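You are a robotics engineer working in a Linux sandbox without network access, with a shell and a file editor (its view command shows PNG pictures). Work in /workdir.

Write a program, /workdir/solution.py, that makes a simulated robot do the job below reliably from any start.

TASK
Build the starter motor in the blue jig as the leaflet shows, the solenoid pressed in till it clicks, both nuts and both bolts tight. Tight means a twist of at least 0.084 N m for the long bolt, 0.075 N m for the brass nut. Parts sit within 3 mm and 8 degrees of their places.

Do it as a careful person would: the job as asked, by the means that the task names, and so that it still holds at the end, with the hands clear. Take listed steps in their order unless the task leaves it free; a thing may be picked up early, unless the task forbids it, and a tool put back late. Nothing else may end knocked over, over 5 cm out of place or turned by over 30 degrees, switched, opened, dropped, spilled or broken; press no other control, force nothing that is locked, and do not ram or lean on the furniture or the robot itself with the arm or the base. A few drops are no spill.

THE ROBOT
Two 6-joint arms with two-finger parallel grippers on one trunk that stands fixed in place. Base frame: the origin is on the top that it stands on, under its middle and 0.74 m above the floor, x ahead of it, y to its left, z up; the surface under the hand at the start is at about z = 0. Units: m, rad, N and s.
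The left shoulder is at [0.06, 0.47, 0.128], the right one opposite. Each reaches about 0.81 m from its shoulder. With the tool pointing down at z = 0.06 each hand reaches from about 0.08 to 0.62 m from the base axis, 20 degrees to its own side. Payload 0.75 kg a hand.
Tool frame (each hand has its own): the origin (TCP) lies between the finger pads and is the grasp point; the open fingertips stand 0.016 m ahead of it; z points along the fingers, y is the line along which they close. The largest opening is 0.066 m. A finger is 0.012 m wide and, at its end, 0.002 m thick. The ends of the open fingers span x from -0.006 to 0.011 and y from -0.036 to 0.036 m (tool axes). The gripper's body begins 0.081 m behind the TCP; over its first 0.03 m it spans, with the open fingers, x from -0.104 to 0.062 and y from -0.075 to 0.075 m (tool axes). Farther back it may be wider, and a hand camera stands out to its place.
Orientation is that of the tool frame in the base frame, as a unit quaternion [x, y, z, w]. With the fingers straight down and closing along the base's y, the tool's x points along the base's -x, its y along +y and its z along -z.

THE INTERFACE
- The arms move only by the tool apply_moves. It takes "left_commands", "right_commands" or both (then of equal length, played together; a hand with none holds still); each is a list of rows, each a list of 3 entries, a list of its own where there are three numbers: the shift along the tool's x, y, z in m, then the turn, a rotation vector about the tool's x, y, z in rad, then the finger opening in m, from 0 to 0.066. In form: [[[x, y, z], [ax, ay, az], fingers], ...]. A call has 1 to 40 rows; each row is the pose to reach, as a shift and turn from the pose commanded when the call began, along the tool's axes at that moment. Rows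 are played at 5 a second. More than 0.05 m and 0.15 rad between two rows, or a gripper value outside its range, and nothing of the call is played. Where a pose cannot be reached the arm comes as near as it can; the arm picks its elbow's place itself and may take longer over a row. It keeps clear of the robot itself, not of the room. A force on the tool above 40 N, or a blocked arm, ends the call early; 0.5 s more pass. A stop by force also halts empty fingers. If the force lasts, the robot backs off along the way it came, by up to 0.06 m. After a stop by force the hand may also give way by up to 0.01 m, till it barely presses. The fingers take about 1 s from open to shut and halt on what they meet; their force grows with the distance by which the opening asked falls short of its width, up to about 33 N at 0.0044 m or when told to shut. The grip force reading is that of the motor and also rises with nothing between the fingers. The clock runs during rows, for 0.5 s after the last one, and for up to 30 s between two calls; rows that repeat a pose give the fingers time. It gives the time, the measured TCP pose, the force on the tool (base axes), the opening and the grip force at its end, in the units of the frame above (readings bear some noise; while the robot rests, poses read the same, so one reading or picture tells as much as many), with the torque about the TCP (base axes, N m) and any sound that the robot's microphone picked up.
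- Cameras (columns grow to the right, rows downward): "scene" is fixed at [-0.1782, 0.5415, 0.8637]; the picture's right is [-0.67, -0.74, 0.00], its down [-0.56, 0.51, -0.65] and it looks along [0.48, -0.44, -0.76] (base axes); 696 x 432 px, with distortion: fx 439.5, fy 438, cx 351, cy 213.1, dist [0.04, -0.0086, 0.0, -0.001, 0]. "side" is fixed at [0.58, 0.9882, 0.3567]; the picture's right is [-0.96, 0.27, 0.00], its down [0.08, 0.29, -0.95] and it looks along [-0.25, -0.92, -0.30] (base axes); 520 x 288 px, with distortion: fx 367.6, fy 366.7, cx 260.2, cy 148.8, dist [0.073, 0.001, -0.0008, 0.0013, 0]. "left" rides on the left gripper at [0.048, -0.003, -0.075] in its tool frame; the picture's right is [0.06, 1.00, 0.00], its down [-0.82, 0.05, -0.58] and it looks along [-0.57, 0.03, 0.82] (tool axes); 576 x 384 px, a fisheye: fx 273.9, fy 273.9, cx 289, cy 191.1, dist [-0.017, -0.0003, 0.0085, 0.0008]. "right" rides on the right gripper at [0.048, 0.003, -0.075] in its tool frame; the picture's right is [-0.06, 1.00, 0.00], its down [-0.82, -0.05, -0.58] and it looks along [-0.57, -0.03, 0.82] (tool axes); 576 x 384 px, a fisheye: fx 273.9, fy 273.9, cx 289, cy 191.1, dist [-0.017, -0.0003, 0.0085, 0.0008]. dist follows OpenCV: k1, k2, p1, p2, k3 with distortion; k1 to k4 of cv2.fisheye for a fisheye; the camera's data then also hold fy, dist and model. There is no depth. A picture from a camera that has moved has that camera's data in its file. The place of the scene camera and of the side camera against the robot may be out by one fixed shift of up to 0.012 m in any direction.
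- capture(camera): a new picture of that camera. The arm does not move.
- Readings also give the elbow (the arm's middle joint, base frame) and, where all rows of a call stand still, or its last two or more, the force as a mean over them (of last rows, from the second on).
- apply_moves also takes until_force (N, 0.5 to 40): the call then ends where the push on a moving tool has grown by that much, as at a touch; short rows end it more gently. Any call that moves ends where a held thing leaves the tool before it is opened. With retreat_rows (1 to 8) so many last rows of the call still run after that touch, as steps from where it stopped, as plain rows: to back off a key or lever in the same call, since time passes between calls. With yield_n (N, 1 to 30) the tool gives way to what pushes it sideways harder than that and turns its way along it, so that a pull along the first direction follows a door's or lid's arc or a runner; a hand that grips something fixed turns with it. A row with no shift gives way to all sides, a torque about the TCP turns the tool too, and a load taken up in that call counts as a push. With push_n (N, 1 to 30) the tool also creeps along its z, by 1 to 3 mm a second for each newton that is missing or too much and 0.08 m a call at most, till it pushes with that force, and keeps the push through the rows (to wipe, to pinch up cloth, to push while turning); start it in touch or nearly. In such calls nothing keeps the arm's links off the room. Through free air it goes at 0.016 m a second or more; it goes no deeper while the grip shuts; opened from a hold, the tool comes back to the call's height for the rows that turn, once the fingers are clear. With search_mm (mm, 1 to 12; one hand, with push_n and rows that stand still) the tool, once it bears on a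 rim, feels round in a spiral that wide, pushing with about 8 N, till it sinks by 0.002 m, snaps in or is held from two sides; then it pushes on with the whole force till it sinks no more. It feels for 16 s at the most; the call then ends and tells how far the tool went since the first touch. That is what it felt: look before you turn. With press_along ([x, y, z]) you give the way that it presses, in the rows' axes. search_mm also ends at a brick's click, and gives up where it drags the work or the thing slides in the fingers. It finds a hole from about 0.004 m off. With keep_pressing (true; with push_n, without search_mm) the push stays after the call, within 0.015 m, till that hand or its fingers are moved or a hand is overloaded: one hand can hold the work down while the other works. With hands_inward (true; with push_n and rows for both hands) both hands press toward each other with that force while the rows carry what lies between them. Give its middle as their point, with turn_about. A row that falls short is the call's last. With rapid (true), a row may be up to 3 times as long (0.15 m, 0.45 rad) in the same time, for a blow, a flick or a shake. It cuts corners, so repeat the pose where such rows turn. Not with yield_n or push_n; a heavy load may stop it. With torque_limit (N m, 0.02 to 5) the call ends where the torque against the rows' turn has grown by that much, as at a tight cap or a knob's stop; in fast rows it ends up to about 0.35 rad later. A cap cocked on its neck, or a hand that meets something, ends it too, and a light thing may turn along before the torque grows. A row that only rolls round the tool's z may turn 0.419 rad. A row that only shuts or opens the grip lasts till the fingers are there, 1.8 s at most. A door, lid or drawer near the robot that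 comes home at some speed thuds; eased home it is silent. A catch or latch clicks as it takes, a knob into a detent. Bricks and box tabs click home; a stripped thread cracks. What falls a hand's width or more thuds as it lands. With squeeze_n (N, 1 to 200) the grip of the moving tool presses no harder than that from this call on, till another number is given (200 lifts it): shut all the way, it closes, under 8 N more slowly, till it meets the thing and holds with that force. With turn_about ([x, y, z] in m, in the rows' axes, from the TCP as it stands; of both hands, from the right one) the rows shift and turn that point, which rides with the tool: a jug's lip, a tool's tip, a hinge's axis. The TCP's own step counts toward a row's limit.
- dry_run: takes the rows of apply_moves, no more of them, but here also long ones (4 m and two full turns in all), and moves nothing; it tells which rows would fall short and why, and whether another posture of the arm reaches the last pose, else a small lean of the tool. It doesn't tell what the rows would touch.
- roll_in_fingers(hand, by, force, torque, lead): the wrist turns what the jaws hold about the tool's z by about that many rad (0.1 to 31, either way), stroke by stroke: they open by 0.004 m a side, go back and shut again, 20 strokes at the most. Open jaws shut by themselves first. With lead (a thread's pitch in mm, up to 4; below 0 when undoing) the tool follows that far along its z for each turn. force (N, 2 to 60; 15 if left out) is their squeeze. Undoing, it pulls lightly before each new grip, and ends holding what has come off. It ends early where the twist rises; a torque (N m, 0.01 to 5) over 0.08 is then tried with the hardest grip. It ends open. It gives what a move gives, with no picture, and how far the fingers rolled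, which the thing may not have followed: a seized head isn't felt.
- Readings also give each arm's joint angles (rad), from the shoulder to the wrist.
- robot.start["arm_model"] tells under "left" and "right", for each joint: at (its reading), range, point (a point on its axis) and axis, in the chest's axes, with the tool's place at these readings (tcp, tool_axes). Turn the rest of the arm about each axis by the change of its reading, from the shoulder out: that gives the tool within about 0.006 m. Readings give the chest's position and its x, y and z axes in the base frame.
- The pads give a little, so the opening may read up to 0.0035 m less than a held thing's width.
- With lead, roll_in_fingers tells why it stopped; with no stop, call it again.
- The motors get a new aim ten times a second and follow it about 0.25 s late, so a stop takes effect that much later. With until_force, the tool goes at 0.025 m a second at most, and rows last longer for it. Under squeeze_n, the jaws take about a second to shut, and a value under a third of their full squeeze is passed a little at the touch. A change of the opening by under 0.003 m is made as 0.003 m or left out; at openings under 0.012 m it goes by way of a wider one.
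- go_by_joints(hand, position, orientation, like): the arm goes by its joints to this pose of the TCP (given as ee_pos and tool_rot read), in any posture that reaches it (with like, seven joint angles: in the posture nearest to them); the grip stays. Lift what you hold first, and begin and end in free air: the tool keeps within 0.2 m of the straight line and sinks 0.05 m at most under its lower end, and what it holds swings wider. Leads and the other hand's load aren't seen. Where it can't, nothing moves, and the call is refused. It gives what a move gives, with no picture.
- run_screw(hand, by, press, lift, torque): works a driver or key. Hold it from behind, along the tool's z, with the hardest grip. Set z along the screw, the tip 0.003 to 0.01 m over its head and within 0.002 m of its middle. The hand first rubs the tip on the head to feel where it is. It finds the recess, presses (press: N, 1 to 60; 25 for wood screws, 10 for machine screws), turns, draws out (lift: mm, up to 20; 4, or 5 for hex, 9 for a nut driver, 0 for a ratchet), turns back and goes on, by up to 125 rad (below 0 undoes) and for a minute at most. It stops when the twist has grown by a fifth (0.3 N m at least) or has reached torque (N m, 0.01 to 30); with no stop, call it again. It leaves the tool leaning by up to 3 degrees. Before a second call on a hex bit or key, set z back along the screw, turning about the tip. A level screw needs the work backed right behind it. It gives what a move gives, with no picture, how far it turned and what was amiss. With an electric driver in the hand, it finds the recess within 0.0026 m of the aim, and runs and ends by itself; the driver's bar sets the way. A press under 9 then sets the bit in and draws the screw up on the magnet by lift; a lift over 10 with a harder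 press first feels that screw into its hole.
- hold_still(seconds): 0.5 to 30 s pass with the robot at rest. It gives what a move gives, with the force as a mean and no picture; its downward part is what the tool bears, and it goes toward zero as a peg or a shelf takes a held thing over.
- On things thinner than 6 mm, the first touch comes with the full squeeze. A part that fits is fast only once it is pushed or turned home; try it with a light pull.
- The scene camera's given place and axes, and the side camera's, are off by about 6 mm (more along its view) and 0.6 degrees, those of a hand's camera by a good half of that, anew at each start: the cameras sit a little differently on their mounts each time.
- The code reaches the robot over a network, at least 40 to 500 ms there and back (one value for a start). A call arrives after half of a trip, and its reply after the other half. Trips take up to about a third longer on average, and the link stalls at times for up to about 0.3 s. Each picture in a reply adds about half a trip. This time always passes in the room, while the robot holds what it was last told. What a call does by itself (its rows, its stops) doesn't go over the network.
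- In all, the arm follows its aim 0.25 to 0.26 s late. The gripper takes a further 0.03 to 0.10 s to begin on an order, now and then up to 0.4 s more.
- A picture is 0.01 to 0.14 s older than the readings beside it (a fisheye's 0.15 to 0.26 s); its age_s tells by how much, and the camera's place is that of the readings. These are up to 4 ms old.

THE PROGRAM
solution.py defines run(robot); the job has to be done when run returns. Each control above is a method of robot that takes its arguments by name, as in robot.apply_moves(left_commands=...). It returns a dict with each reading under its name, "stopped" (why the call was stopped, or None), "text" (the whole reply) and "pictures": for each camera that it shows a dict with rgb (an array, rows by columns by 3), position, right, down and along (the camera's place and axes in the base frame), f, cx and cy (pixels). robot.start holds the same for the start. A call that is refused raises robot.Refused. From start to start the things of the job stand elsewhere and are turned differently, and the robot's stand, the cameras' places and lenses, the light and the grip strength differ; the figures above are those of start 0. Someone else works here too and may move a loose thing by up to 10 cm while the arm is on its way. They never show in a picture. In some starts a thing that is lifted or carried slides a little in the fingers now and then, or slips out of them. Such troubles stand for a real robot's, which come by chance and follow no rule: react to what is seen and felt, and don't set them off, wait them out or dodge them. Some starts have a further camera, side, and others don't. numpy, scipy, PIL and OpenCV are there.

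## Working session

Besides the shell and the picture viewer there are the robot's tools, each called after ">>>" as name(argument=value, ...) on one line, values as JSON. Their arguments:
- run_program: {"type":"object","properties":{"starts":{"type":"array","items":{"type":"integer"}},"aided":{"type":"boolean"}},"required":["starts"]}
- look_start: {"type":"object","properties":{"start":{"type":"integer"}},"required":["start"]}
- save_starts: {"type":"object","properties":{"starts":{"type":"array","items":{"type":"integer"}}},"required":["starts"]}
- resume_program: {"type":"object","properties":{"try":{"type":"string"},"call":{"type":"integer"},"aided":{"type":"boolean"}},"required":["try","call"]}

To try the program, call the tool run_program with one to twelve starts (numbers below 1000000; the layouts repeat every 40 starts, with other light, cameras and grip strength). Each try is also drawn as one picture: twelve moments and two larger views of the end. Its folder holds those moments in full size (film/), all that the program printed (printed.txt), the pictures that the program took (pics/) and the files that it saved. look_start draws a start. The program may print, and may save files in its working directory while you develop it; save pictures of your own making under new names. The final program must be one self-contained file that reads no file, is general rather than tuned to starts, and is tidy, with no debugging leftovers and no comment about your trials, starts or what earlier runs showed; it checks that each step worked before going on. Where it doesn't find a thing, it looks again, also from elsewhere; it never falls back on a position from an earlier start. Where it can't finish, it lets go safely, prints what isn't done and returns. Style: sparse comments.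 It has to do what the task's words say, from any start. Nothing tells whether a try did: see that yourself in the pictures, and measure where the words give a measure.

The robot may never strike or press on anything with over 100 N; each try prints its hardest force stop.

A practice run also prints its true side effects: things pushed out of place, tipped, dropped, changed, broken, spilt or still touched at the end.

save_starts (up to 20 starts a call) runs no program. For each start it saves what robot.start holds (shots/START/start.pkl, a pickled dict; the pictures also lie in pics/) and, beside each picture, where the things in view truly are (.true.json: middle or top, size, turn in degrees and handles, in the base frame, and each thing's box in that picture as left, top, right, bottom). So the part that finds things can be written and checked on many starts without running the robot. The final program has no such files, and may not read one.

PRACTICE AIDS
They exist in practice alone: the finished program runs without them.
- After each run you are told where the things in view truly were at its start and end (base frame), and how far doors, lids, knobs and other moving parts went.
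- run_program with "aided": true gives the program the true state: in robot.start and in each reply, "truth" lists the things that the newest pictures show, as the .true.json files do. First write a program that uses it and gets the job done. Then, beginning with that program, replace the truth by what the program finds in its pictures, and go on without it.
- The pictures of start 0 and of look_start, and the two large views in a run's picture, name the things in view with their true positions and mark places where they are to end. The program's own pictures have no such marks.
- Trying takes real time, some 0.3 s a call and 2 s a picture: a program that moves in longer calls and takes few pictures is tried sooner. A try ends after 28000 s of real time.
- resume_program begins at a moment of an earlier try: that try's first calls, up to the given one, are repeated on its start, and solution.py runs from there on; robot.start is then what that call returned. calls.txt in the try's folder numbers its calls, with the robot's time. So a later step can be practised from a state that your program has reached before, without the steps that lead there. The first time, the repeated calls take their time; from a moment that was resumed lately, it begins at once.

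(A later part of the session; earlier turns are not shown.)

```bash
cd /workdir; cat src/g_look.py; sed -n 1,254p src/d_vision.py
```

```text
# ---------------------------------------------------------------- looking with the hands' cameras

def fingers_at(chain, gap):
    return [(shape_of(name), [*chain, shift(y=side * gap / 2)]) for name, side in (('fingerp', 1), ('fingerm', -1))]


class View:
    """A picture from a hand's camera, with the true pose of that hand still to be fitted."""

    def __init__(self, arm, doubt=1.0):
        self.arm, self.picture = arm, arm.picture()
        self.q, self.gap = arm.q, arm.gap
        if arm.sighted is not None:
            doubt *= min(1.0, 0.35 + 2 * np.abs(arm.q - arm.sighted).max())
        self.tool = Guess(arm.tool, min(0.0022 * doubt, 0.0075), 0.012 * doubt, (0, 0, -0.03))
        self.camera = [self.tool, arm.mount]
        for shape, chain in fingers_at([inv(arm.mount)], self.gap):
            for solid in shape.solids:
                rim = apply(Sight.product(chain), np.concatenate([edge[0] for edge in solid.edges(4)]) * MM)
                rim = rim[unit(rim)[:, 2] > 0.15]
                if len(rim) > 2:
                    hull = cv2.convexHull(self.picture.pixels(rim).astype(np.int32))
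                    cv2.fillConvexPoly(self.picture.blocked, hull, 1)
                    cv2.polylines(self.picture.blocked, [hull], True, 1, 7)


def screens_before(eye, solid, solids):
    """The solids, each a shape with a chain, that may hide a part of this one."""
    def cone(shape, chain):
        ray = apply(Sight.product(chain), shape.middle) - eye
        return unit(ray), np.arcsin(min(1, shape.radius / norm(ray))), norm(ray)

    way, width, far = cone(*solid)
    found = []
    for other in solids:
        ray, spread, away = cone(*other)
        if other is not solid and way @ ray > np.cos(width + spread) and away - other[0].radius < far + solid[0].radius:
            found.append((away, other))
    return [other for _, other in sorted(found, key=lambda entry: entry[0])]


def sights_of(room, views, things, chains=None):
    """Sights of these things in these views; chains gives the poses of those being fitted."""
    chains, sights = chains or {}, []
    tools = {arm: arm.tool for arm in room.arms} | {view.arm: view.tool for view in views}
    chains = {arm.held: [tools[arm], arm.grip] for arm in room.arms if arm.held} | chains
    solids = {t: (t.shape, chains.get(t, [t.T])) for t in [*room.things, *things]
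              if t in chains or not (t.covered or t.lost or t.name == 'leaflet')}
    for view in views:
        eye, other = Sight.product(view.camera), room.other(view.arm)
        hand = [*fingers_at([tools[other]], other.gap), (shape_of('palm'), [tools[other]])]
        for thing in things:
            shape, chain = solids[thing]
            middle = apply(inv(eye) @ Sight.product(chain), shape.middle)
            if norm(middle) < 0.42 and unit(middle)[2] > 0.4 - shape.radius / norm(middle):
                screens = screens_before(eye[:3, 3], solids[thing], [*solids.values(), *hand])
                trust = 0.15 if thing is view.arm.held and shape is shape_of('bolt') else min(1, 0.2 / norm(middle)) ** 2
                sights.append(Sight(view.picture, view.camera, shape, chain, screens, trust))
                sights[-1].thing, sights[-1].view = thing, view
    return sights


def agreement(sights, thing=None, view=None):
    """The share of the expected edges that the pictures show."""
    chosen = [s for s in sights if thing in (None, s.thing) and view in (None, s.view) and len(s.k) >= 8]
    return sum(s.match() * len(s.k) for s in chosen) / max(1, sum(len(s.k) for s in chosen))


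def support(sights):
    """The edges that are there, less a share of all that are expected."""
    return sum(s.trust * (s.match() - 0.3) * len(s.k) / (s.k[-1] + 1) for s in sights if len(s.k) >= 8)


def thread_offset(view, T, inside):
    """Finds the bright thread of a bolt near T; gives the way across the view (x, y of T) and the offset, or zeros."""
    M = inv(Sight.product(view.camera)) @ T
    side = unit(np.cross(EZ, inv(M)[:3, 3]))
    u, z = np.arange(-14, 14.1, 0.25), np.r_[4.5:16:0.5, 18.5:25:0.5]
    pixels = view.picture.pixels(apply(M, (u[:, None] * side + z[:, None, None] * EZ) * MM))
    tone = np.sqrt(cv2.remap(view.picture.rgb, pixels.astype('f4'), None, cv2.INTER_CUBIC).min(-1).astype('f4'))
    slope = ndimage.gaussian_filter1d(tone, 2, order=1)
    slope = slope / (np.abs(slope) + 0.5)
    thread, shank = (rows.mean(0)[:, None] - rows.mean(0) for rows in (slope[z < 17], slope[z > 17]))
    step = np.maximum(ndimage.uniform_filter1d(tone[(12 < z) & (z < 17)].mean(0) - tone[z > 17].mean(0), 18), 0)
    score = thread - 0.35 * np.maximum(shank, 0) + 0.6 * np.tanh(np.interp((u[:, None] + u) / 2, u, step) / 3)
    score -= 0.0005 * (u[:, None] + u) ** 2 + 0.06 * (u - u[:, None] - 5) ** 2
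    left, right = u[list(np.unravel_index(score.argmax(), score.shape))]
    # The side that faces the inside mirrors the dark barrel, so only the other edge can be trusted.
    inward = side @ unit(apply(inv(T), inside) * [1, 1, 0])
    middle = left + 2.7 if inward > 0.5 else right - 2.7 if inward < -0.5 else (left + right) / 2
    log('  thread', middle, right - left, inward, score.max())
    return np.r_[side[:2], middle * MM] * (score.max() > 0.3)


def viewpoints(arm, target, distances, rises, above=0.25):
    """Postures whose camera shows the target above the picture's middle, with the ways they look."""
    grid = np.meshgrid(np.arange(24) * np.pi / 12, np.array(rises) * DEG, distances, [0, np.pi])
    azimuth, rise, distance, roll = (a.ravel() for a in grid)
    frames = spin(2, azimuth) @ spin(1, np.pi / 2 + rise)
    frames[:, :3, 3] = target - distance[:, None] * frames[:, :3, 2]
    q = arm.solve(frames @ spin(2, roll - np.pi / 2) @ rx(-above) @ inv(arm.mount))
    keep = slack(q) > 0.08
    return q[keep], frames[keep]


def calibrate_mount(arm, room):
    """Fits the camera's place on the hand to the fingers that it sees."""
    mount, sights = Guess(arm.mount, 0.002, 0.005), []
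    for opening in (OPEN, 0.02):
        arm.set_fingers(opening)
        picture = arm.picture()
        picture.blocked[300:] = 1
        sights += [Sight(picture, [mount], *finger) for finger in fingers_at([], arm.gap)]
    hunt(sights, mount)
    fit(sights, [mount], (2.5, 1.5, 1, 0.7))
    arm.mount = mount.T
    arm.set_fingers(OPEN)


def blue_spot(picture, camera):
    """The middle of the largest patch of the jig's blue on the bench, and its area."""
    x, y = np.meshgrid(np.arange(0.1, 0.52, 0.004), np.arange(-0.35, 0.35, 0.004))
    points = np.stack([x, y, np.full(x.shape, 0.03)], -1)
    pixels = picture.pixels(apply(inv(camera), points))
    r, g, b = np.moveaxis(cv2.remap(picture.rgb, pixels.astype('f4'), None, cv2.INTER_LINEAR) + 4.0, -1, 0)
    blue = ndimage.binary_opening(picture.shows(pixels) & (b > 1.45 * r) & (b > 1.25 * g), iterations=2)
    patches, count = ndimage.label(ndimage.binary_closing(blue, iterations=4))
    if not count:
        return None, 0
    patch = patches == np.bincount(patches[patches > 0]).argmax()
    return points[patch].mean(0), patch.sum() * 0.004 ** 2


def find_jig(room):
    """Finds the jig in the scene camera or, failing that, from the hands."""
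    for arm in (None, *room.arms, None):
        if arm:
            q, _ = viewpoints(arm, np.array([0.3, 0, 0]), [0.38], [60, 75])
            room.travel(arm, q[np.abs(q - arm.q).max(1).argmin()])
        picture = arm.picture() if arm else Picture(room.robot.capture(camera='scene')['pictures']['scene'])
        place, area = blue_spot(picture, picture.given)
        if area > 0.008:
            jig = Guess(shift(*place[:2]) @ rz(-np.pi / 2), (0.015, 0.015, 0.005), (0.005, 0.005, 0.08))
            sights = [Sight(picture, [picture.given], shape_of('jig'), [jig])]
            hunt(sights, jig)
            fit(sights, [jig])
            if sights[0].match() > 0.25:
                return Thing('jig', shift(*jig.T[:2, 3]) @ rz(heading(jig.T[:3, 0])))
        if arm:
            room.park(arm)
    raise Trouble("the jig wasn't found")


def calibrate_arm(room, arm, jig, views):
    """Learns the arm's errors from four more views of the jig, in postures as unlike as can be."""
    q, _ = viewpoints(arm, jig.middle, [0.24, 0.3], [45, 60, 75, 88])
    q = q[(room.clearance(arm, q, OPEN, 0.04) > 0.03) & (slack(q) > 0.15)]
    tried, before = [], len(views)
    while len(views) < before + 4:
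        if len(tried) == 10 or not len(q):
            raise Trouble(f"the {arm.name} camera doesn't make out the jig")
        novelty = np.linalg.norm((q[:, None] - tried) * [1, 2, 2, 1, 1, 0.4], axis=-1).min(1) if tried else -np.abs(q - arm.q).max(1)
        tried.append(q[novelty.argmax()])
        room.travel(arm, tried[-1])
        view = View(arm, 2.5 if len(views) > before else 4)
        sights = sights_of(room, [view], [jig])
        hunt(sights, view.tool, 8000)
        fit(sights, [view.tool], (6, 4, 2.5, 1.5, 1, 0.7))
        if agreement(sights) > 0.35:
            views.append(view)
            room.learn(views)

# ---------------------------------------------------------------- pictures and model fitting

class Picture:
    def __init__(self, data):
        self.rgb = np.asarray(data['rgb'], np.uint8)
        self.size = np.array(self.rgb.shape[1::-1])
        self.focal = np.array([data['f'], data.get('fy', data['f'])])
        self.centre = np.array([data['cx'], data['cy']])
        self.dist = np.array(data.get('dist', np.zeros(5)), float)
        self.fisheye = data.get('model') == 'fisheye'
        axes = np.array([data['right'], data['down'], data['along']]).T
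        self.given = pose(data['position'], Rotation.from_matrix(axes).as_matrix())
        self.blocked = np.zeros(self.rgb.shape[:2], np.uint8)
        if self.fisheye:
            self.blocked += 1
            cv2.circle(self.blocked, tuple(int(c) for c in self.centre), 280, 0, -1)

    @property
    @functools.lru_cache(5)
    def slopes(self):
        tone = np.sqrt(cv2.GaussianBlur(self.rgb.astype('f4'), (0, 0), 0.7) + 6) * 20
        tone = cv2.transform(tone, np.array([[0.3, 0.5, 0.2], [0.7, 0, -0.7], [-0.4, 0.8, -0.4]], 'f4'))
        return [cv2.Scharr(tone, -1, *d, scale=1 / 32) for d in ((1, 0), (0, 1))]

    @property
    @functools.lru_cache(8)
    def ridges(self):
        """Edge strength (0 to 255), blurred and sharp, for each of eight directions of the normal."""
        gx, gy = self.slopes
        xx, xy, yy = (np.einsum('ijk,ijk->ij', a, b) for a, b in ((gx, gx), (gx, gy), (gy, gy)))
        maps = np.zeros((2, 8, *xx.shape), np.uint8)
        for i, (c, s) in enumerate(polar(1, 22.5 * i) for i in range(8)):
            across = float(c * c) * xx + float(2 * c * s) * xy + float(s * s) * yy
            g = np.sqrt(np.maximum(2.5 * across - 1.5 * (xx + yy), 0))
            g = (255 * g / (g + 5)).astype(np.uint8)
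            maps[:, i] = cv2.GaussianBlur(cv2.dilate(g, None), (0, 0), 1.8), g
        maps[:, :, self.blocked > 0] = maps[:, :, [0, -1]] = maps[:, :, :, [0, -1]] = 40
        return maps

    def strength(self, pixels, normals, sharp):
        """Mean edge strength, 0 to 1, of outlines given as (..., n, 2) pixels."""
        ways = np.round(np.arctan2(normals[..., 1], normals[..., 0]) * 8 / np.pi).astype(int) % 8
        u, v = (np.clip((pixels[..., a] + 0.5).astype(int), 0, self.size[a] - 1) for a in (0, 1))
        return self.ridges[int(sharp)][ways, v, u].mean(-1) / 255

    def pixels(self, points):
        """Pixels of points given in the camera's frame."""
        x, y, z = np.moveaxis(points, -1, 0)
        k = self.dist
        if self.fisheye:
            r = np.maximum(np.hypot(x, y), 1e-9)
            angle = np.minimum(np.arctan2(r, z), 1.5)
            a2 = angle * angle
            scale = angle * (1 + a2 * (k[0] + a2 * (k[1] + a2 * (k[2] + a2 * k[3])))) / r
            return np.stack([x * scale, y * scale], -1) * self.focal + self.centre
        z = np.maximum(z, 0.4 * np.hypot(x, y) + 1e-9)
        x, y = x / z, y / z
        r2 = np.minimum(x * x + y * y, 1.5)
        scale = 1 + r2 * (k[0] + r2 * (k[1] + r2 * k[4]))
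        return np.stack([x * scale + 2 * k[2] * x * y + k[3] * (r2 + 2 * x * x),
                         y * scale + 2 * k[3] * x * y + k[2] * (r2 + 2 * y * y)], -1) * self.focal + self.centre

    def rays(self, pixels):
        """Unit directions of pixels in the camera's frame."""
        want = flat = (np.asarray(pixels, float) - self.centre) / self.focal
        for _ in range(4):
            r = np.maximum(np.linalg.norm(flat, axis=-1, keepdims=True), 1e-9)
            rays = np.concatenate([flat * np.sin(r) / r, np.cos(r)] if self.fisheye else [flat, r * 0 + 1], -1)
            flat = flat + want - (self.pixels(rays) - self.centre) / self.focal
        return unit(rays)

    def shows(self, pixels):
        inside = ((pixels > 2) & (pixels < self.size - 3)).all(-1)
        u, v = np.moveaxis(np.where(inside[..., None], pixels + 0.5, 0).astype(int), -1, 0)
        return inside & (self.blocked[v, u] == 0)

    def contrast(self, pixels, normals):
        """Strength of the edges that cross the normals at these (n, m, 2) pixels."""
        where = pixels.astype('f4')
        gx, gy = (cv2.remap(g, where, None, cv2.INTER_LINEAR) for g in self.slopes)
        nx, ny = normals.T.astype('f4')[:, :, None, None]
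        across, along = gx * nx + gy * ny, gy * nx - gx * ny
        return np.sqrt(np.maximum((across * across - 1.5 * along * along).sum(-1), 0))


def in_sight(picture, shape, M, points, normals, screens):
    """Which surface points of a shape at M (camera frame) the picture shows."""
    seen = picture.shows(picture.pixels(apply(M, points)))
    lifted = points + normals * shape.cell * 1.1
    for other, N in [(shape, M), *screens]:
        k = np.flatnonzero(seen)
        back = inv(N)
        seen[k] = ~other.hides(apply(back @ M, lifted[k]), back[:3, 3])
    return seen


def outline(picture, shape, M, screens=(), most=400):
    """Indices of the shape's edge samples that should show as edges."""
    eye = inv(M)[:3, 3].astype('f4')
    a, b = np.einsum('fij,ij->fi', shape.faces, eye - shape.points)
    k = np.flatnonzero(np.where(shape.crease, (a > 0) | (b > 0), a * b < 0))
    k = k[picture.shows(picture.pixels(apply(M, shape.points[k])))][:3 * most]
    return k[in_sight(picture, shape, M, shape.points[k], unit(shape.faces[:, k].sum(0)), screens)][:most]


def across_edges(picture, shape, M, k):
    """Pixels of edge samples, the normals there, and how a twist of the shape moves the pixels."""
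    points = shape.points[k].astype(float)
    steps = np.r_[np.zeros((1, 3)), np.eye(3) * 1e-5][:, None]
    pixels = picture.pixels(apply(M, points + steps))
    motion = np.moveaxis(pixels[1:] - pixels[0], 0, -1) / 1e-5
    along = unit(np.einsum('npa,na->np', motion, shape.tangents[k]))
    return pixels[0], along[:, ::-1] * [1, -1], np.concatenate([motion, np.cross(points[:, None], motion)], -1)


class Guess:
    """A pose to be fitted, with its spread (m and rad) about a pivot, along the outer frame's axes."""

    def __init__(self, T, place, angle, pivot=(0, 0, 0)):
        self.T = self.prior = T
        A = adjoint(pose(-apply(T, pivot)) @ T)
        self.weight = A.T @ np.diag(np.r_[np.ones(3) / place, np.ones(3) / angle] ** 2) @ A
        self.spread = np.linalg.inv(self.weight)

    def moved(self):
        return untwist(inv(self.prior) @ self.T)


class Sight:
    """A shape in a picture. Both poses are chains of matrices and guesses, multiplied in order."""

    def __init__(self, picture, camera, shape, place, screens=(), trust=1.0):
        self.picture, self.camera, self.shape, self.place = picture, camera, shape, place
        self.screens, self.trust = screens, trust
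        self.k, self.rough, self.aside = np.zeros(0, int), shape.rough, np.zeros(6)

    @staticmethod
    def product(chain):
        T = np.eye(4)
        for link in chain:
            T = T @ (link.T if isinstance(link, Guess) else link)
        return T

    def relative(self):
        return inv(self.product(self.camera)) @ self.product(self.place) @ twist(self.aside)

    def leeway(self):
        """The covariance of the twist by which a rough shape may seem to lie aside, most of all in depth."""
        shape = self.shape
        ray = shape.middle - inv(self.relative())[:3, 3]
        A = adjoint(pose(shape.middle, between(EZ, unit(ray))[:3, :3]))
        return A @ np.diag(self.rough * np.r_[1, 1, np.array([2.5 * norm(ray), 2, 2, 2]) / shape.radius]) ** 2 @ A.T

    def levers(self):
        """For each guess, the twist of the shape (own frame) per twist of the guess."""
        back = inv(self.product(self.place))
        for chain, sign in ((self.place, 1), (self.camera, -1)):
            for i, link in enumerate(chain):
                if isinstance(link, Guess):
                    yield link, sign * adjoint(back @ self.product(chain[:i + 1]))

    def choose(self):
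        view = inv(self.product(self.camera))
        screens = [(shape, view @ self.product(chain)) for shape, chain in self.screens]
        self.k = outline(self.picture, self.shape, self.relative(), screens)

    def search(self, reach):
        """Finds the edges within reach pixels of each sample."""
        pixels, normals, motion = across_edges(self.picture, self.shape, self.relative(), self.k)
        self.J = np.einsum('np,npa->na', normals, motion)
        steps = np.arange(-reach - 1, reach + 2.0)
        g = self.picture.contrast(pixels[:, None] + steps[:, None] * normals[:, None], normals)
        a, b, c = g[:, :-2], g[:, 1:-1], g[:, 2:]
        peak = (b > a) & (b >= c)
        self.offsets = steps[1:-1] + peak * 0.5 * (a - c) / np.minimum(a - 2 * b + c, -1e-6)
        self.strength = peak * b * b / (b * b + 16) * np.sqrt(b / (b.max(1, keepdims=True) + 1e-6))

    def pull(self, moved, blur):
        gap = self.offsets - moved[:, None]
        w = self.strength * np.exp(-0.5 * (gap / blur) ** 2)
        total = w.sum(1) + 1e-9
        return (w * gap).sum(1) / total, total / (total + 0.25)

    def match(self):
        """The share of the expected edges that are there, 0 to 1."""
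        if len(self.k) < 8:
            return 0.0
        self.search(3)
        return float(np.minimum((self.strength * np.exp(-0.5 * (self.offsets / 0.9) ** 2)).sum(1), 1).mean())


def fit(sights, guesses, blurs=(4, 2.5, 1.5, 1, 0.7)):
    """Moves the guesses until the model edges lie on the picture's, from coarse to fine."""
    slot = {id(g): slice(6 * i, 6 * i + 6) for i, g in enumerate(guesses)}
    n = 6 * len(guesses)
    for stage, blur in enumerate(blurs):
        rows = []
        for s in sights:
            if stage in (0, 2):
                s.choose()
            if len(s.k) >= 8:
                s.search(int(2.5 * blur + 2))
                A = np.zeros((6, n))
                for guess, lever in s.levers():
                    if id(guess) in slot:
                        A[:, slot[id(guess)]] += lever
                rows.append((s, A, s.leeway(), s.aside))
        away = np.concatenate([g.moved() for g in guesses])
        prior = np.zeros((n, n))
        for g in guesses:
            prior[slot[id(g)], slot[id(g)]] = g.weight
        x, H = np.zeros(n), prior
        for _ in range(4):
            H, b, shares = prior.copy(), -prior @ (away + x), []
            for s, A, leeway, before in rows:
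                gap, w = s.pull(s.J @ (A @ x + s.aside - before), blur)
                weighted = s.J.T * w * s.trust * min(0.5, 60 / len(w)) / (0.15 + 0.3 * blur * blur)
                stiff = weighted @ s.J
                soften = np.linalg.inv(np.eye(6) + stiff @ leeway)
                shares.append((soften @ (weighted @ gap + stiff @ s.aside), soften @ stiff @ A))
                H += A.T @ shares[-1][1]
                b += A.T @ shares[-1][0]
            step = np.linalg.solve(H, b)
            x += step
            for (s, _, leeway, _), (pull, stiff) in zip(rows, shares):
                s.aside = leeway @ (pull - stiff @ step)
        spread = np.linalg.inv(H)
        for g in guesses:
            g.T = g.T @ twist(x[slot[id(g)]])
            g.spread = spread[slot[id(g)], slot[id(g)]]


def hunt(sights, guess, draws=3000):
    """Moves a guess to the best of many poses drawn from its spread."""
    root, rows = np.linalg.cholesky(guess.spread), []
    for s in sights:
        levers = [lever for link, lever in s.levers() if link is guess]
        if levers:
            s.choose()
        if levers and len(s.k) >= 8:
            pixels, normals, motion = across_edges(s.picture, s.shape, s.relative(), s.k[:100])
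            rows.append((s.picture, pixels.astype('f4'), normals, (motion @ sum(levers) @ root).astype('f4')))
    if not rows:
        return
    rng = np.random.default_rng(0)
    x = rng.normal(0, 1.3, (draws, 6)).astype('f4')
    x[0] = 0
    for size in (0.5, 0.3, 0.15, 0.07, 0):
        score = sum(len(pixels) * picture.strength(pixels + np.tensordot(x, motion, (1, 2)), normals, size < 0.2)
                    for picture, pixels, normals, motion in rows) / sum(len(row[1]) for row in rows)
        best = x[np.argsort(0.003 * (x * x).sum(1) - score)[:20]]
        x = np.r_[best, best.repeat(draws // 80, 0) + rng.normal(0, size, (draws // 80 * 20, 6))].astype('f4')
    guess.T = guess.T @ twist(root @ best[0])
```

```bash
cd /workdir; cat src/k_find.py; cat dev/go.sh; cat dev/x8.py; cat dev/hook.py
```

```text
# ---------------------------------------------------------------- telling parts from the bench

TONES = np.array([[0.3, 0.5, 0.2], [1, 0, -1], [-0.5, 1, -0.5]], 'f4')
# Swatches of each stuff: log brightness, red over blue and greenness, all against the bench's.
SWATCHES = {
    DARK: [(-0.5, -0.29, 0), (-0.9, -0.3, 0), (-1.6, -0.25, 0), (-0.65, 0.01, 0), (-1.3, 0.03, 0.01)],
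    STEEL: [(0.5, -0.35, 0.01), (0.1, -0.35, 0.01), (-0.5, -0.3, 0.02), (-0.4, 0, -0.01)],
    BRASS: [(0.2, 0.2, 0.14), (0, 0.45, 0.24), (-0.3, 0.73, 0.32)],
    COPPER: [(0.1, 0.35, -0.01), (-0.3, 0.4, -0.02), (-0.7, 0.6, -0.03)],
    CREAM: [(0.35, -0.21, 0.06), (0.05, -0.15, 0.07)],
    BLUE: [(-0.1, -0.7, -0.04), (-0.3, -1.1, -0.03), (-0.8, -1, 0)],
    WOOD: [(0.3, 0.16, 0.06), (0.2, 0.1, 0.08), (-0.45, 0.36, 0.07)],
    GOLD: [(0.6, -0.21, 0.05), (0.3, -0.08, 0.11), (-0.1, -0.04, 0.11), (-0.5, 0.22, 0.1)],
    OLIVE: [(-0.1, 0.35, 0.16), (-0.5, 0.35, 0.15), (-0.8, 0.46, 0.17)],
    WHITE: [(0.5, -0.38, 0), (0.25, -0.42, -0.01)]}
SHADES = np.array([0.08, 0.04, 0.0125], 'f4')
CELL = 0.005


def bell(x, spread):
    return np.exp(-0.5 * ((x / np.float32(spread)) ** 2).sum(-1)) / np.float32(np.prod(spread))


@functools.cache
def likelihoods():
    """For every step of colour, its log likelihood on the bare bench and on each stuff."""
    tones = ((np.indices((64, 64, 64)).reshape(3, -1).T - 40) * SHADES + (0, 0.32, 0.1)).astype('f4')
    bench = sum(bell(tones - (-0.15 * n, 0.02 * n, 0), np.multiply((0.07, 0.03, 0.01), 1 + 0.2 * n)) * 0.2 ** n for n in range(5))
    stuffs = [np.mean([bell(tones - swatch, (0.24, 0.07, 0.02) + np.abs(swatch) * (0.05, 0.2, 0.2)) for swatch in swatches], 0)
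              for swatches in SWATCHES.values()]
    return np.log(np.array([bench, *stuffs], 'f4').T + 12)


class Patchwork:
    """A view at half size: its colours, where its rays meet the bench, and the bench's own colour there."""

    def __init__(self, room, view):
        picture, self.view = view.picture, view
        self.tones = cv2.transform(np.log(cv2.resize(picture.rgb, None, fx=0.5, fy=0.5, interpolation=cv2.INTER_AREA) + np.float32(6)), TONES)
        pixels = np.moveaxis(np.mgrid[0.5:picture.size[1]:2, 0.5:picture.size[0]:2][::-1], 0, -1)
        camera, other = Sight.product(view.camera), room.other(view.arm)
        self.eye, self.rays = camera[:3, 3], (picture.rays(pixels) @ camera[:3, :3].T).astype('f4')
        reach = self.eye[2] / np.maximum(-self.rays[..., 2], 0.2)
        self.ground = self.eye + reach[..., None] * self.rays
        self.open = picture.shows(pixels) & (self.rays[..., 2] < -0.2)
        for *centre, radius in np.r_[room.posts * (1, 1, 1, 1.09), room.balls(other, other.q), room.balls(view.arm, view.q)[:len(UPPER_ARM) + 3]]:
            along = self.rays @ (centre - self.eye)
            depth = np.sqrt(np.maximum(along ** 2 - norm(centre - self.eye) ** 2 + radius ** 2, 0))
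            self.open &= (depth == 0) | (along < 0) | (along - depth > reach)
        self.open &= ~self.under(room.named('leaflet')[0])
        inner = self.open & (np.abs(self.ground - room.named('jig')[0].middle) < (0.35, 0.55, 1)).all(-1)
        self.usual = np.median(self.tones[inner if inner.any() else self.open], 0)
        self.bench = np.broadcast_to(self.usual, self.tones.shape)
        for spread in ((0.5, 0.12, 0.04), (0.25, 0.08, 0.03), (0.15, 0.06, 0.02), (0.12, 0.05, 0.02)):
            weight = (self.open * bell(self.tones - self.bench, spread) * np.prod(spread))[..., None]
            sums = np.concatenate([weight * (self.tones - self.usual), weight], -1).astype('f4')
            sums = cv2.resize(cv2.GaussianBlur(cv2.resize(sums, None, fx=0.25, fy=0.25, interpolation=cv2.INTER_AREA), (0, 0), 3.5), None, fx=4, fy=4)
            self.bench = self.usual + sums[..., :3] / (sums[..., 3:] + 0.003)

    def under(self, thing):
        """The pixels that a known thing covers, with a rim."""
        ray, covered = thing.middle - self.eye, np.zeros(self.open.shape, np.uint8)
        k = self.open & (self.rays @ unit(ray) > np.sqrt(max(0, 1 - (thing.shape.radius / norm(ray)) ** 2)))
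        back = inv(thing.T)
        covered[k] = thing.shape.hides(apply(back, self.ground[k]), apply(back, self.eye))
        return cv2.dilate(covered, np.ones((5, 5))) > 0

    def evidence(self, things):
        """For each pixel, its weight and the weighted evidence for each stuff, beyond what the known things explain."""
        steps = np.clip((self.tones - self.bench - (0, 0.32, 0.1)) / SHADES + 40.5, 0, 63).astype(int)
        odds = likelihoods()[steps @ (4096, 64, 1)]
        known, covered = odds[..., 0].copy(), np.zeros(self.open.shape, bool)
        for thing in things:
            k = self.under(thing)
            known[k], covered[k] = np.maximum(known[k], odds[k][:, np.unique(thing.shape.skin_stuff)].max(1)), True
        odds = np.clip(odds - known[..., None], np.where(covered, 0, -3)[..., None].astype('f4'), 3)
        odds[..., 0] = 1
        return odds * (self.open * np.where(covered, 0.4, 1).astype('f4'))[..., None]


class Template:
    """A shape at rest, as points that show from above, each with its stuff."""

    def __init__(self, name, rest, yaws, doubt):
        self.name, self.rest, self.doubt = name, rest, doubt
        self.turns = spin(2, np.arange(yaws) * 2 * np.pi / yaws)
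        shape, weights = shape_of(name), 0
        for way in unit([EZ, *(np.r_[polar(0.6, a), 1] for a in range(0, 360, 60))]) @ rest[:3, :3]:
            seen = ~shape.hides(shape.skin + 1.5 * shape.cell * shape.skin_normals, shape.centre + 0.3 * way)
            weights = weights + seen * np.maximum(shape.skin_normals @ way, 0)
        k = np.searchsorted(np.cumsum(weights), (np.arange(100) + 0.5) / 100 * weights.sum())
        self.points, self.stuffs = apply(rest, shape.skin[k] - 0.001 * shape.skin_normals[k]), shape.skin_stuff[k]
        self.size = len(thinned(apply(rest, shape.skin) * (1, 1, 0), 0.004)) ** 0.5


@functools.cache
def templates(name):
    """The ways in which a thing may lie."""
    shape = shape_of(name)
    turns = {'nose': 36, 'brushes': 16, 'cover': 16, 'rack': 48, 'pad': 24, 'stand': 24}.get(name, 1)
    found = [Template(name, shape.resting(EZ), turns, 0)] * (name != 'bolt')
    if name in PARTS:
        for up in (EX, -EZ, -EX, EY, -EY)[:1 if name == 'bolt' else 5 if PARTS[name].keyed else 2]:
            rest = shape.resting(up)
            if all(rest[2, :3] @ other.rest[2, :3] < 0.9 for other in found):
                found.append(Template(name, rest, *((turns, 0.5) if lean_of(rest) > 2.9 else (24, 0.3 if shape.rough else 0.15))))
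    return found


class Volume:
    """The evidence for each stuff in every cell of the space over the bench."""

    def __init__(self, room, views):
        self.origin, size = np.array([-0.08, -0.75, 0]), (170, 300)
        self.things = [t for t in room.things if not (t.lost or t.covered or t.name == 'leaflet')]
        self.cells = np.zeros((*size, 28, 11), 'f4')
        for view in views:
            patchwork = Patchwork(room, view)
            evidence, back = patchwork.evidence(self.things), inv(Sight.product(view.camera))
            middle = np.clip((np.median(patchwork.ground[patchwork.open], 0) - self.origin)[:2] // CELL, 0, size).astype(int)
            part = tuple(slice(max(m - 65, 0), min(m + 65, n)) for m, n in zip(middle, size))
            ground = apply(back, np.moveaxis(np.mgrid[(*part, slice(1))], 0, -1)[:, :, 0] * CELL + self.origin)
            for level in range(self.cells.shape[2]):
                points = (ground + level * CELL * back[:3, 2]).astype('f4')
                pixels = (view.picture.pixels(points) / 2 - 0.25).astype('f4')
                weight = np.minimum(0.09 / (points * points).sum(-1, keepdims=True), 1) ** 1.5
                self.cells[(*part, level)] += weight * cv2.remap(evidence, pixels, None, cv2.INTER_LINEAR)
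        for row in self.cells:
            row /= row[..., :1] + 0.3
        best = self.cells[..., 1:].max(-1)
        patches, _ = ndimage.label(ndimage.binary_opening(best[..., 0] < -1.5, iterations=2))
        bare = np.isin(patches, np.flatnonzero(np.bincount(patches.ravel()) > 400)[1:])
        if not bare.any():
            raise Trouble("the bench isn't in view")
        bench = cv2.fillConvexPoly(np.zeros(size, np.uint8), cv2.convexHull(np.argwhere(bare)[:, ::-1]), 1)
        sites = np.argwhere(ndimage.binary_erosion(bench, iterations=2) & ndimage.binary_dilation(best.max(-1) > 0.3))
        self.sites = np.c_[sites * CELL + self.origin[:2], np.zeros(len(sites))]
        self.sites = self.sites[(np.linalg.norm(self.sites[:, None] - room.posts[:, :3], axis=-1) > room.posts[:, 3]).all(1)]
        for thing in self.things:
            for _ in range(15 * (thing.name in ('jig', 'rack', 'pad'))):
                solid = thing.shape.distance(apply(inv(thing.T), self.sites + 0.002 * EZ), 0.001) < 0
                self.sites[solid, 2] += 0.004

    def mean(self, template, T):
        """The mean evidence for the template's thing at this pose."""
        cells = (apply(T @ inv(template.rest), template.points) - self.origin) / CELL
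        return ndimage.map_coordinates(self.cells, [*cells.T, template.stuffs], order=1, mode='nearest').mean()

    def search(self, template):
        """The mean evidence for the template at each site, and the best turn there."""
        strides, flat = np.array(self.cells.strides[:3]) // self.cells.itemsize, self.cells.ravel()
        starts = np.round((self.sites - self.origin) / CELL).astype(int) @ strides
        offsets = np.round(apply(template.turns, template.points) / CELL).astype(int) @ strides + template.stuffs
        scores = np.array([sum(flat.take(starts + offset, mode='clip') for offset in row) / len(row) for row in offsets])
        return scores.max(0), scores.argmax(0)


def best_views(views, thing, count):
    """The views that show most of a thing."""
    def worth(view):
        points = apply(inv(Sight.product(view.camera)) @ thing.T, thing.shape.skin[:60])
        return view.picture.shows(view.picture.pixels(points)).mean() ** 2 / norm(points.mean(0)) ** 2

    return [view for view in sorted(views, key=worth, reverse=True)[:count] if worth(view) > 0.5]


def settle(room, views, thing, place=0.004, twirl=0.15, lean=0.03):
    """Fits a thing that is roughly placed to the edges in the views; gives its sights."""
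    guess = Guess(thing.T, (place, place, 0.0015 + 0.02 * lean), (lean, lean, twirl), thing.shape.middle)
    sights = sights_of(room, best_views(views, thing, 4), [thing], {thing: [guess]})
    nudges = [Guess(s.view.tool.T, 0.001, 0.002) for s in sights]
    for s, nudge in zip(sights, nudges):
        s.camera, s.rough = [nudge, s.view.arm.mount], 0.0
    for _ in range(1 if lean < 0.1 else 3):
        hunt(sights, guess, 1600)
    fit(sights, [guess, *nudges], (2, 1.5, 1, 0.7))
    thing.T = guess.T
    return sights


def credit(sights):
    """The agreement, less where other things hide most of what should be seen."""
    whole = sum(len(outline(s.picture, s.shape, s.relative())) for s in sights)
    return agreement(sights) * min(1, 2.5 * sum(len(s.k) for s in sights) / (whole + 1))


def touches(room, thing, gap):
    skin = apply(thing.T, thing.shape.skin[:300])
    return any(t.shape.distance(apply(inv(t.T), skin), gap).min() < gap for t in room.things
               if t is not thing and not t.lost and norm(t.middle - thing.middle) < t.shape.radius + thing.shape.radius + gap)


def stand_up(room, thing):
    """Puts a thing that stands free and nearly upright on the bench exactly so."""
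    if lean_of(thing.T) < 0.2 and thing.T[2, 3] < 0.0025 and not touches(room, thing, 0.002):
        level = pose(axes=upright(thing.T)[:3, :3])
        thing.T = shift(*(thing.middle - apply(level, thing.shape.middle))[:2]) @ level


def clashes(thing, other):
    """Whether two things would have to reach into each other."""
    if norm(thing.middle - other.middle) > thing.shape.radius + other.shape.radius:
        return False
    small, large = sorted((thing, other), key=lambda t: t.shape.radius)
    points = apply(small.T, small.shape.skin[:300])
    away = large.shape.distance(apply(inv(large.T), points), 0.02)
    if large.name not in PARTS:
        return (away < (0.015 if large.name == 'leaflet' else -0.003)).mean() > 0.25
    rim = ConvexHull(apply(large.T, large.shape.skin)[:, :2]).equations
    return (away < 0.002).mean() > 0.2 or ((points[:, :2] @ rim[:, :2].T + rim[:, 2]).max(1) < 0).mean() > 0.5


def identify(room, views, missing, shunned):
    """Finds as many of the missing things as the views show, the surest first; gives those found."""
    volume, found = Volume(room, views), []
    kinds = [template for name in sorted({t.name for t in missing}) for template in templates(name)]
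    means, turns = (np.array(table) for table in zip(*map(volume.search, kinds)))
    worth = np.array([kind.size * (1 - kind.doubt) for kind in kinds])
    hopes, checked = (means + 0.3) * (means > 0) * worth[:, None], []
    for spot in shunned:
        hopes[:, np.linalg.norm((volume.sites - spot)[:, :2], axis=1) < 0.02] = 0
    for _ in range(400):
        wanted = {t.name: t for t in missing if t not in found}
        hopes[[kind.name not in wanted for kind in kinds]] = 0
        checked = [c for c in checked if c[1].name in wanted and not any(clashes(c[1], t) for t in found[-1:])]
        score, best = max(checked, key=lambda c: c[0], default=(0, None))
        if score > hopes.max(initial=0):
            thing = wanted[best.name]
            thing.T, thing.lost, thing.examined = best.T, False, False
            found.append(thing)
            log('found', thing.name, score, best.note, thing.middle / MM, lean_of(thing.T) / DEG)
            checked = [c for c in checked if c[1] is not best]
            hopes[:, cKDTree(apply(thing.T, thing.shape.skin)[:, :2]).query(volume.sites[:, :2])[0] < 0.004 * (thing.name in PARTS)] = 0
            continue
        if not hopes.any():
            break
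        k, site = np.unravel_index(hopes.argmax(), hopes.shape)
        kind, place = kinds[k], volume.sites[site]
        thing = Thing(kind.name, pose(place) @ kind.turns[turns[k, site]] @ kind.rest)
        hopes[k, np.linalg.norm(volume.sites - place, axis=1) < 0.5 * thing.shape.radius + 0.008] = 0
        if not any(clashes(thing, t) for t in room.things if not t.lost):
            edges, mean = credit(settle(room, views, thing)), volume.mean(kind, thing.T)
            if kind.name in PARTS and edges < 0.5 < mean and touches(room, thing, 0.006):
                leaning = Thing(kind.name, thing.T)
                if (better := credit(settle(room, views, leaning, 0.005, 0.2, 0.2))) > edges + 0.08:
                    thing, edges, mean = leaning, better, volume.mean(kind, leaning.T)
            thing.note = np.array([edges * 10, mean])
            Dev.tried.append((thing.name, thing.T, edges, mean, kind.size))
            if edges > 0.36 and mean > 0.1:
                checked.append((mean * worth[k] * min(1, (edges - 0.25) / 0.45), thing))
    return found


def adjust(room, views):
    """Fits the loose things and the views' hands together."""
    things = [t for t in room.things if not (t.lost or t.seated) and t.name not in ('jig', 'leaflet')]
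    guesses = {t: [Guess(t.T, (0.004, 0.004, 0.0005), (0.02, 0.02, 0.05), t.shape.middle)] for t in things}
    built = [t for t in room.things if t.name == 'jig' or t.seated and not t.covered]
    sights = sights_of(room, views, [*built, *things], guesses)
    fit(sights, [*(chain[0] for chain in guesses.values()), *(view.tool for view in views)], (2.5, 2, 1.5, 1, 0.7))
    for thing in things:
        thing.T = guesses[thing][0].T
        stand_up(room, thing)


def find_bolts(room, views, missing):
    """Looks for the missing bolts in the holes of their stand."""
    for stand, x in itertools.product(room.named('stand'), (-0.022, 0.022)):
        bolt, lost = Thing('bolt', stand.T @ shift(x, 0, 0.004)), [t for t in missing if t.name == 'bolt' and t.lost]
        taken = any(norm(t.middle - bolt.middle) < 0.02 for t in room.named('bolt') if not t.lost)
        if lost and not stand.lost and not taken and (edges := agreement(settle(room, views, bolt, 0.002, 0.4))) > 0.36:
            lost[0].T, lost[0].lost = bolt.T, False
            log('bolt', edges, tw(inv(stand.T) @ bolt.T))


TURNED = ('carrier', 'solenoid', 'cover')
TIERS = (['rack', 'pad', 'stand', 'nose'],
         ['barrel', 'solenoid', 'cover', 'brushes', 'ring', 'bearing', 'armature', 'pinion', 'carrier'],
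         ['plunger', 'planet', 'nut', 'bolt'])


def recognise(room, views, shunned=()):
    """Looks for all that is lost in these views, the large things first."""
    for tier in TIERS:
        find_bolts(room, views, [t for t in room.things if t.name in tier])
        missing = [t for t in room.things if t.lost and t.name in tier]
        if missing and identify(room, views, missing, shunned):
            adjust(room, views)


def find_turn(room, views, thing):
    """Tries a thing that looks much the same all round at every turn about its own axis."""
    start, trials = thing.T, []
    for angle in np.arange(8 if thing.name == 'carrier' else 24) * 15 * DEG:
        thing.T = start @ rz(angle)
        trials.append((support(settle(room, views, thing, 0.001, 0.12, 0.02 if lean_of(start) < 0.5 else 0.09)), thing.T))
    thing.T = max(trials, key=lambda trial: trial[0])[1]
    log('turn', thing.name, (np.array([t[0] for t in trials]) * 1000).astype(int))
#!/bin/bash
# go.sh RUN CALL extra-python files...
echo -e "\nRESUME=$( [ "$1" = - ] && echo None || echo "'$(ls -d /workdir/runs/$1* | head -1)/state_$2.pkl'")\n$3" > /workdir/dev/opt.py
shift 3; python3 /workdir/dev/build.py hook.py "$@" opt.py; python3 -c "import ast;ast.parse(open('/workdir/solution.py').read())"

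RESUME=None; PRE=''; STOP=0; MAXTROUBLE=99; MAXTIME=3600; SKIP=True
import resource
class Halt(Exception): pass
def dev_trouble(job):
    Dev.troubles=getattr(Dev,'troubles',0)+1
    if Dev.troubles>MAXTROUBLE or Dev.simt>MAXTIME: raise Halt()
def quiet(f):
    def g(*a,**k):
        was,Dev.pics=Dev.pics,False
        try: return f(*a,**k)
        finally: Dev.pics=was
    return g
survey,recognise,find_turn=quiet(survey),quiet(recognise),quiet(find_turn)
def work(job):
    if not job.room.things: survey(job.room,['rack','pad','stand',*(seat.name for seat in seats())])
    skipped=[]
    while len(job.todo)>STOP:
        action,seat=job.todo[0]; checkpoint(job,f'{action} {seat.name} rss {resource.getrusage(0).ru_maxrss//1000}')
        try: getattr(job,action)(seat)
        except Halt: raise
        except Exception as t:
            print('FAILED',action,seat.name,'at',Dev.calls,t); log('FAILED',action,seat.name,t)
            if not isinstance(t,Trouble): traceback.print_exc(file=sys.stdout)
            if not SKIP or seat.name in ('nose','carrier','solenoid','cover') and action=='place' or Dev.simt>MAXTIME: raise Trouble('dev')
            job.empty_hands(seat); skipped.append(seat)
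            job.todo=[job.todo[0]]+[x for x in job.todo[1:] if x[1] is not seat or action!='place']
        job.todo.pop(0); job.mend()
        log('TRUTH',[(t['name'],t['centre'],t['yaw'],t['tilt']) for t in Dev.truth if NAMES[t['name']] in (seat.name,seat.socket.name)])
    checkpoint(job,'end')
def run(robot):
    robot=Proxy(robot)
    try:
        job=restore(RESUME,robot) if RESUME else Job(robot)
        room=job.room; exec(PRE)
        try: work(job); print('built',round(Dev.simt))
        except (Trouble,Halt) as t: print('stopped',t,round(Dev.simt),len(job.todo))
        if not STOP: job.clear_away()
    except Exception: traceback.print_exc(file=sys.stdout)


# ---- dev hooks
import pickle, time, os, sys, io, traceback
np.set_printoptions(precision=1, suppress=True, linewidth=170)
import collections
NAMES=collections.defaultdict(str,{'nose casting':'nose','pinion clutch':'pinion','ring gear':'ring','planet carrier':'carrier','planet gear':'planet','bearing plate':'bearing','armature':'armature','magnet barrel':'barrel','solenoid plunger':'plunger','brush plate':'brushes','brush cover':'cover','new solenoid':'solenoid','long bolt':'bolt','brass nut':'nut','square block':'pad','bolt block':'stand'})
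class Dev: calls=0; t0=time.time(); simt=0; truth=[]; n=0; wait=0; log=None; pics=True; met=set(); all={}
def log(*a):
    if Dev.log is None: Dev.log=open('log.txt','a')
    print(f'[{Dev.calls} {Dev.simt:.0f}s]',*[f'{x:.2f}' if isinstance(x,float) else x for x in a],file=Dev.log,flush=True)
def tw(T): x=untwist(T); return np.r_[x[:3]/MM,x[3:]/DEG]
class Proxy:
    def __init__(s,r): s._r=r; s.start=r.start; s.Refused=r.Refused; Dev.truth=r.start.get('truth',[])
    def __getattr__(s,n):
        f=getattr(s._r,n)
        def g(**k):
            if Dev.simt>globals().get('MAXTIME',1e9)+150 and not getattr(Dev,'halted',0): Dev.halted=1; raise Halt()
            t=time.time(); r=f(**k); Dev.wait+=time.time()-t; Dev.calls+=1; Dev.simt=r.get('time',Dev.simt)
            if r.get('truth'):
                Dev.truth=r['truth']
                for t in Dev.truth:
                    Dev.all[t['name'],tuple(t['centre'])]=t
                    if t['name'] not in Dev.met: Dev.met.add(t['name']); open('met.txt','a').write(str(t)+'\n')
            odd=[l for l in r['text'].split('\n') if ('short' in l or not l.startswith(('left_','right_','time','chest','left ','right '))) and l.strip() and 'stops so far' not in l and not l.startswith('stopped')]
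            if r['stopped'] or (odd and n!='capture'): log('  reply',n,r['stopped'],' | '.join(odd)[:400])
            return r
        return g
class Pk(pickle.Pickler):
    def persistent_id(s,o):
        if isinstance(o,Proxy): return 'robot'
        if isinstance(o,Shape): return next(n[5:] for n in list(globals()) if n.startswith('make_') and n[5:] in Dev.shapes and shape_of(n[5:]) is o)
        if isinstance(o,type) and o.__name__ in globals() and globals()[o.__name__] is o and o.__module__==Arm.__module__: return 'class:'+o.__name__
Dev.shapes={n[5:] for n in list(globals()) if n.startswith('make_') and n!='make_way'}
def checkpoint(obj,tag):
    with open(f'state_{Dev.calls}.pkl','wb') as f: Pk(f).dump((obj,Dev.calls))
    log('CHECKPOINT',tag,Dev.calls,f'real {time.time()-Dev.t0:.0f} wait {Dev.wait:.0f} cpu {time.process_time():.0f}')
def restore(path,robot):
    u=pickle.Unpickler(open(path,'rb')); 
    class U(pickle.Unpickler):
        def persistent_load(s,k): return robot if k=='robot' else globals()[k[6:]] if k.startswith('class:') else shape_of(k)
    obj,Dev.calls=U(open(path,'rb')).load()
    if isinstance(obj,tuple): return obj
    for a in obj.room.arms: a.__dict__.setdefault('pressing',False); a.__dict__.setdefault('popped',False)
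    obj.__dict__.setdefault('clicked',None); obj.room.posts[obj.room.posts[:,3]==0.19,3]=0.175
    if not hasattr(obj.room,'sounds'):
        obj.room.sounds=[] if any(a=='click' for a,_ in obj.todo) else ['snap']
        for a in obj.room.arms: a.sounds=obj.room.sounds
        obj.catch=next((x for a,x in obj.todo if a=='click'),obj.clicked)
    for t in obj.room.things: t.__dict__.setdefault('tries',0)
    for _,x in obj.todo: x.__dict__.setdefault('screwing',None); x.__dict__.setdefault('catches',0); y=next(y for y in seats() if y.name==x.name); x.gates,x.slop,x.ways=y.gates,y.slop,y.ways
    return obj
def overlay(sights,tag):
    pics={}
    for s in sights: pics.setdefault(id(s.picture),[]).append(s)
    Dev.n+=1; out=[]
    for ss in pics.values():
        pic=ss[0].picture; im=cv2.resize((255*(pic.rgb/255.)**0.75).astype(np.uint8),None,fx=2,fy=2,interpolation=cv2.INTER_CUBIC)
        for s in ss:
            if len(s.k)<1: continue
            uv=((pic.pixels(apply(s.relative(),s.shape.points[s.k]))+0.25)*2).round().astype(int); uv=uv[((uv>=0)&(uv<pic.size*2-1)).all(1)]
            c=(255,0,0) if any(isinstance(l,Guess) for l in s.place) else (0,255,0)
            im[uv[:,1],uv[:,0]]=c; im[uv[:,1],uv[:,0]+1]=c; im[uv[:,1]+1,uv[:,0]]=c
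        out.append(im[:768,:1152])
    if out: os.makedirs('ov',exist_ok=True); cv2.imwrite(f'ov/{Dev.calls:04d}_{Dev.n}{tag}.jpg',np.hstack(out)[:,:,::-1],[1,88])
_fit=fit
def fit(sights,guesses,*a,**k):
    _fit(sights,guesses,*a,**k)
    if Dev.pics: overlay(sights,'')
_learn=Room.learn
def learn(self,views):
    _learn(self,views); r=np.array([tw(inv(v.arm.frames(v.q)[-1])@v.tool.T) for v in views]); log('learn',len(views),np.sqrt((r**2).mean(0)),'trunk',tw(twist(self.errors[36:]))[[0,1,5]])
Room.learn=learn
def truepose(t):
    sh=shape_of(NAMES[t['name']]); R=rz(t['yaw']*DEG)
    if t['name']=='brush plate': R=R@turn(-t['tilt']*DEG*np.cross(EZ,unit((*EYE,0))))
    return pose(t['centre'])@R@pose(-sh.middle)

_route=Room.route
def route(self,arm,goal,level,*a):
    t=time.process_time(); p=_route(self,arm,goal,level,*a)
    if arm.held: T=arm.frames(p)[-1]@arm.grip; log('route',level,len(p),'tilt',float(np.arccos(np.clip(T[:,2,2],-1,1)).max()/DEG),arm.q,goal,time.process_time()-t)
    return p
Room.route=route

WEIGH=True
def weigh(arm,T):
    if not WEIGH or PARTS[arm.held.name].weight<1: return
    fs=[]
    for z in (0.03,0.0,0.03,0.0): arm.go(shift(z=z)@T,0.06); fs.append(arm.force[2])
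    log('weigh',arm.held.name,np.array(fs),np.mean(fs))

def dev_screw(s): return [(t['centre'][2],t['yaw']) for t in Dev.truth if NAMES[t['name']]==s.name and norm(t['centre']-s.middle)<0.016]

def dev_true(room,thing,T):
    n=[t for t in Dev.truth if t['name']=='nose casting']; mine=room.named('nose')
    if n and mine and mine[0].seated: Dev.off=mine[0].middle-n[0]['centre']
    m=apply(T,thing.shape.middle)-getattr(Dev,'off',0)
    return [('est-true',(m-t['centre'])/MM,t['tilt'],round(lean_of(T)/DEG,1)) for t in Dev.truth if NAMES[t['name']]==thing.name and norm(t['centre']-m)<0.02]
Dev.tried=[]

_follow=Arm.follow
def follow(self,path,speed=0.2,free=True):
    r=dict(call=Dev.calls,name=self.name,q0=self.q,a0=self.aimed,sag=self.sag,play=self.play,doubt=self.doubt,load=self.load,free=free,speed=speed,adrift=self.adrift,tail=self._paced(np.array(path),speed)[-8:],held=self.held and self.held.name)
    whole=_follow(self,path,speed,free)
    r.update(whole=whole,q1=self.q,a1=self.aimed,force=self.force)
    with open('follow.pkl','ab') as f: pickle.dump(r,f)
    return whole
Arm.follow=follow
```

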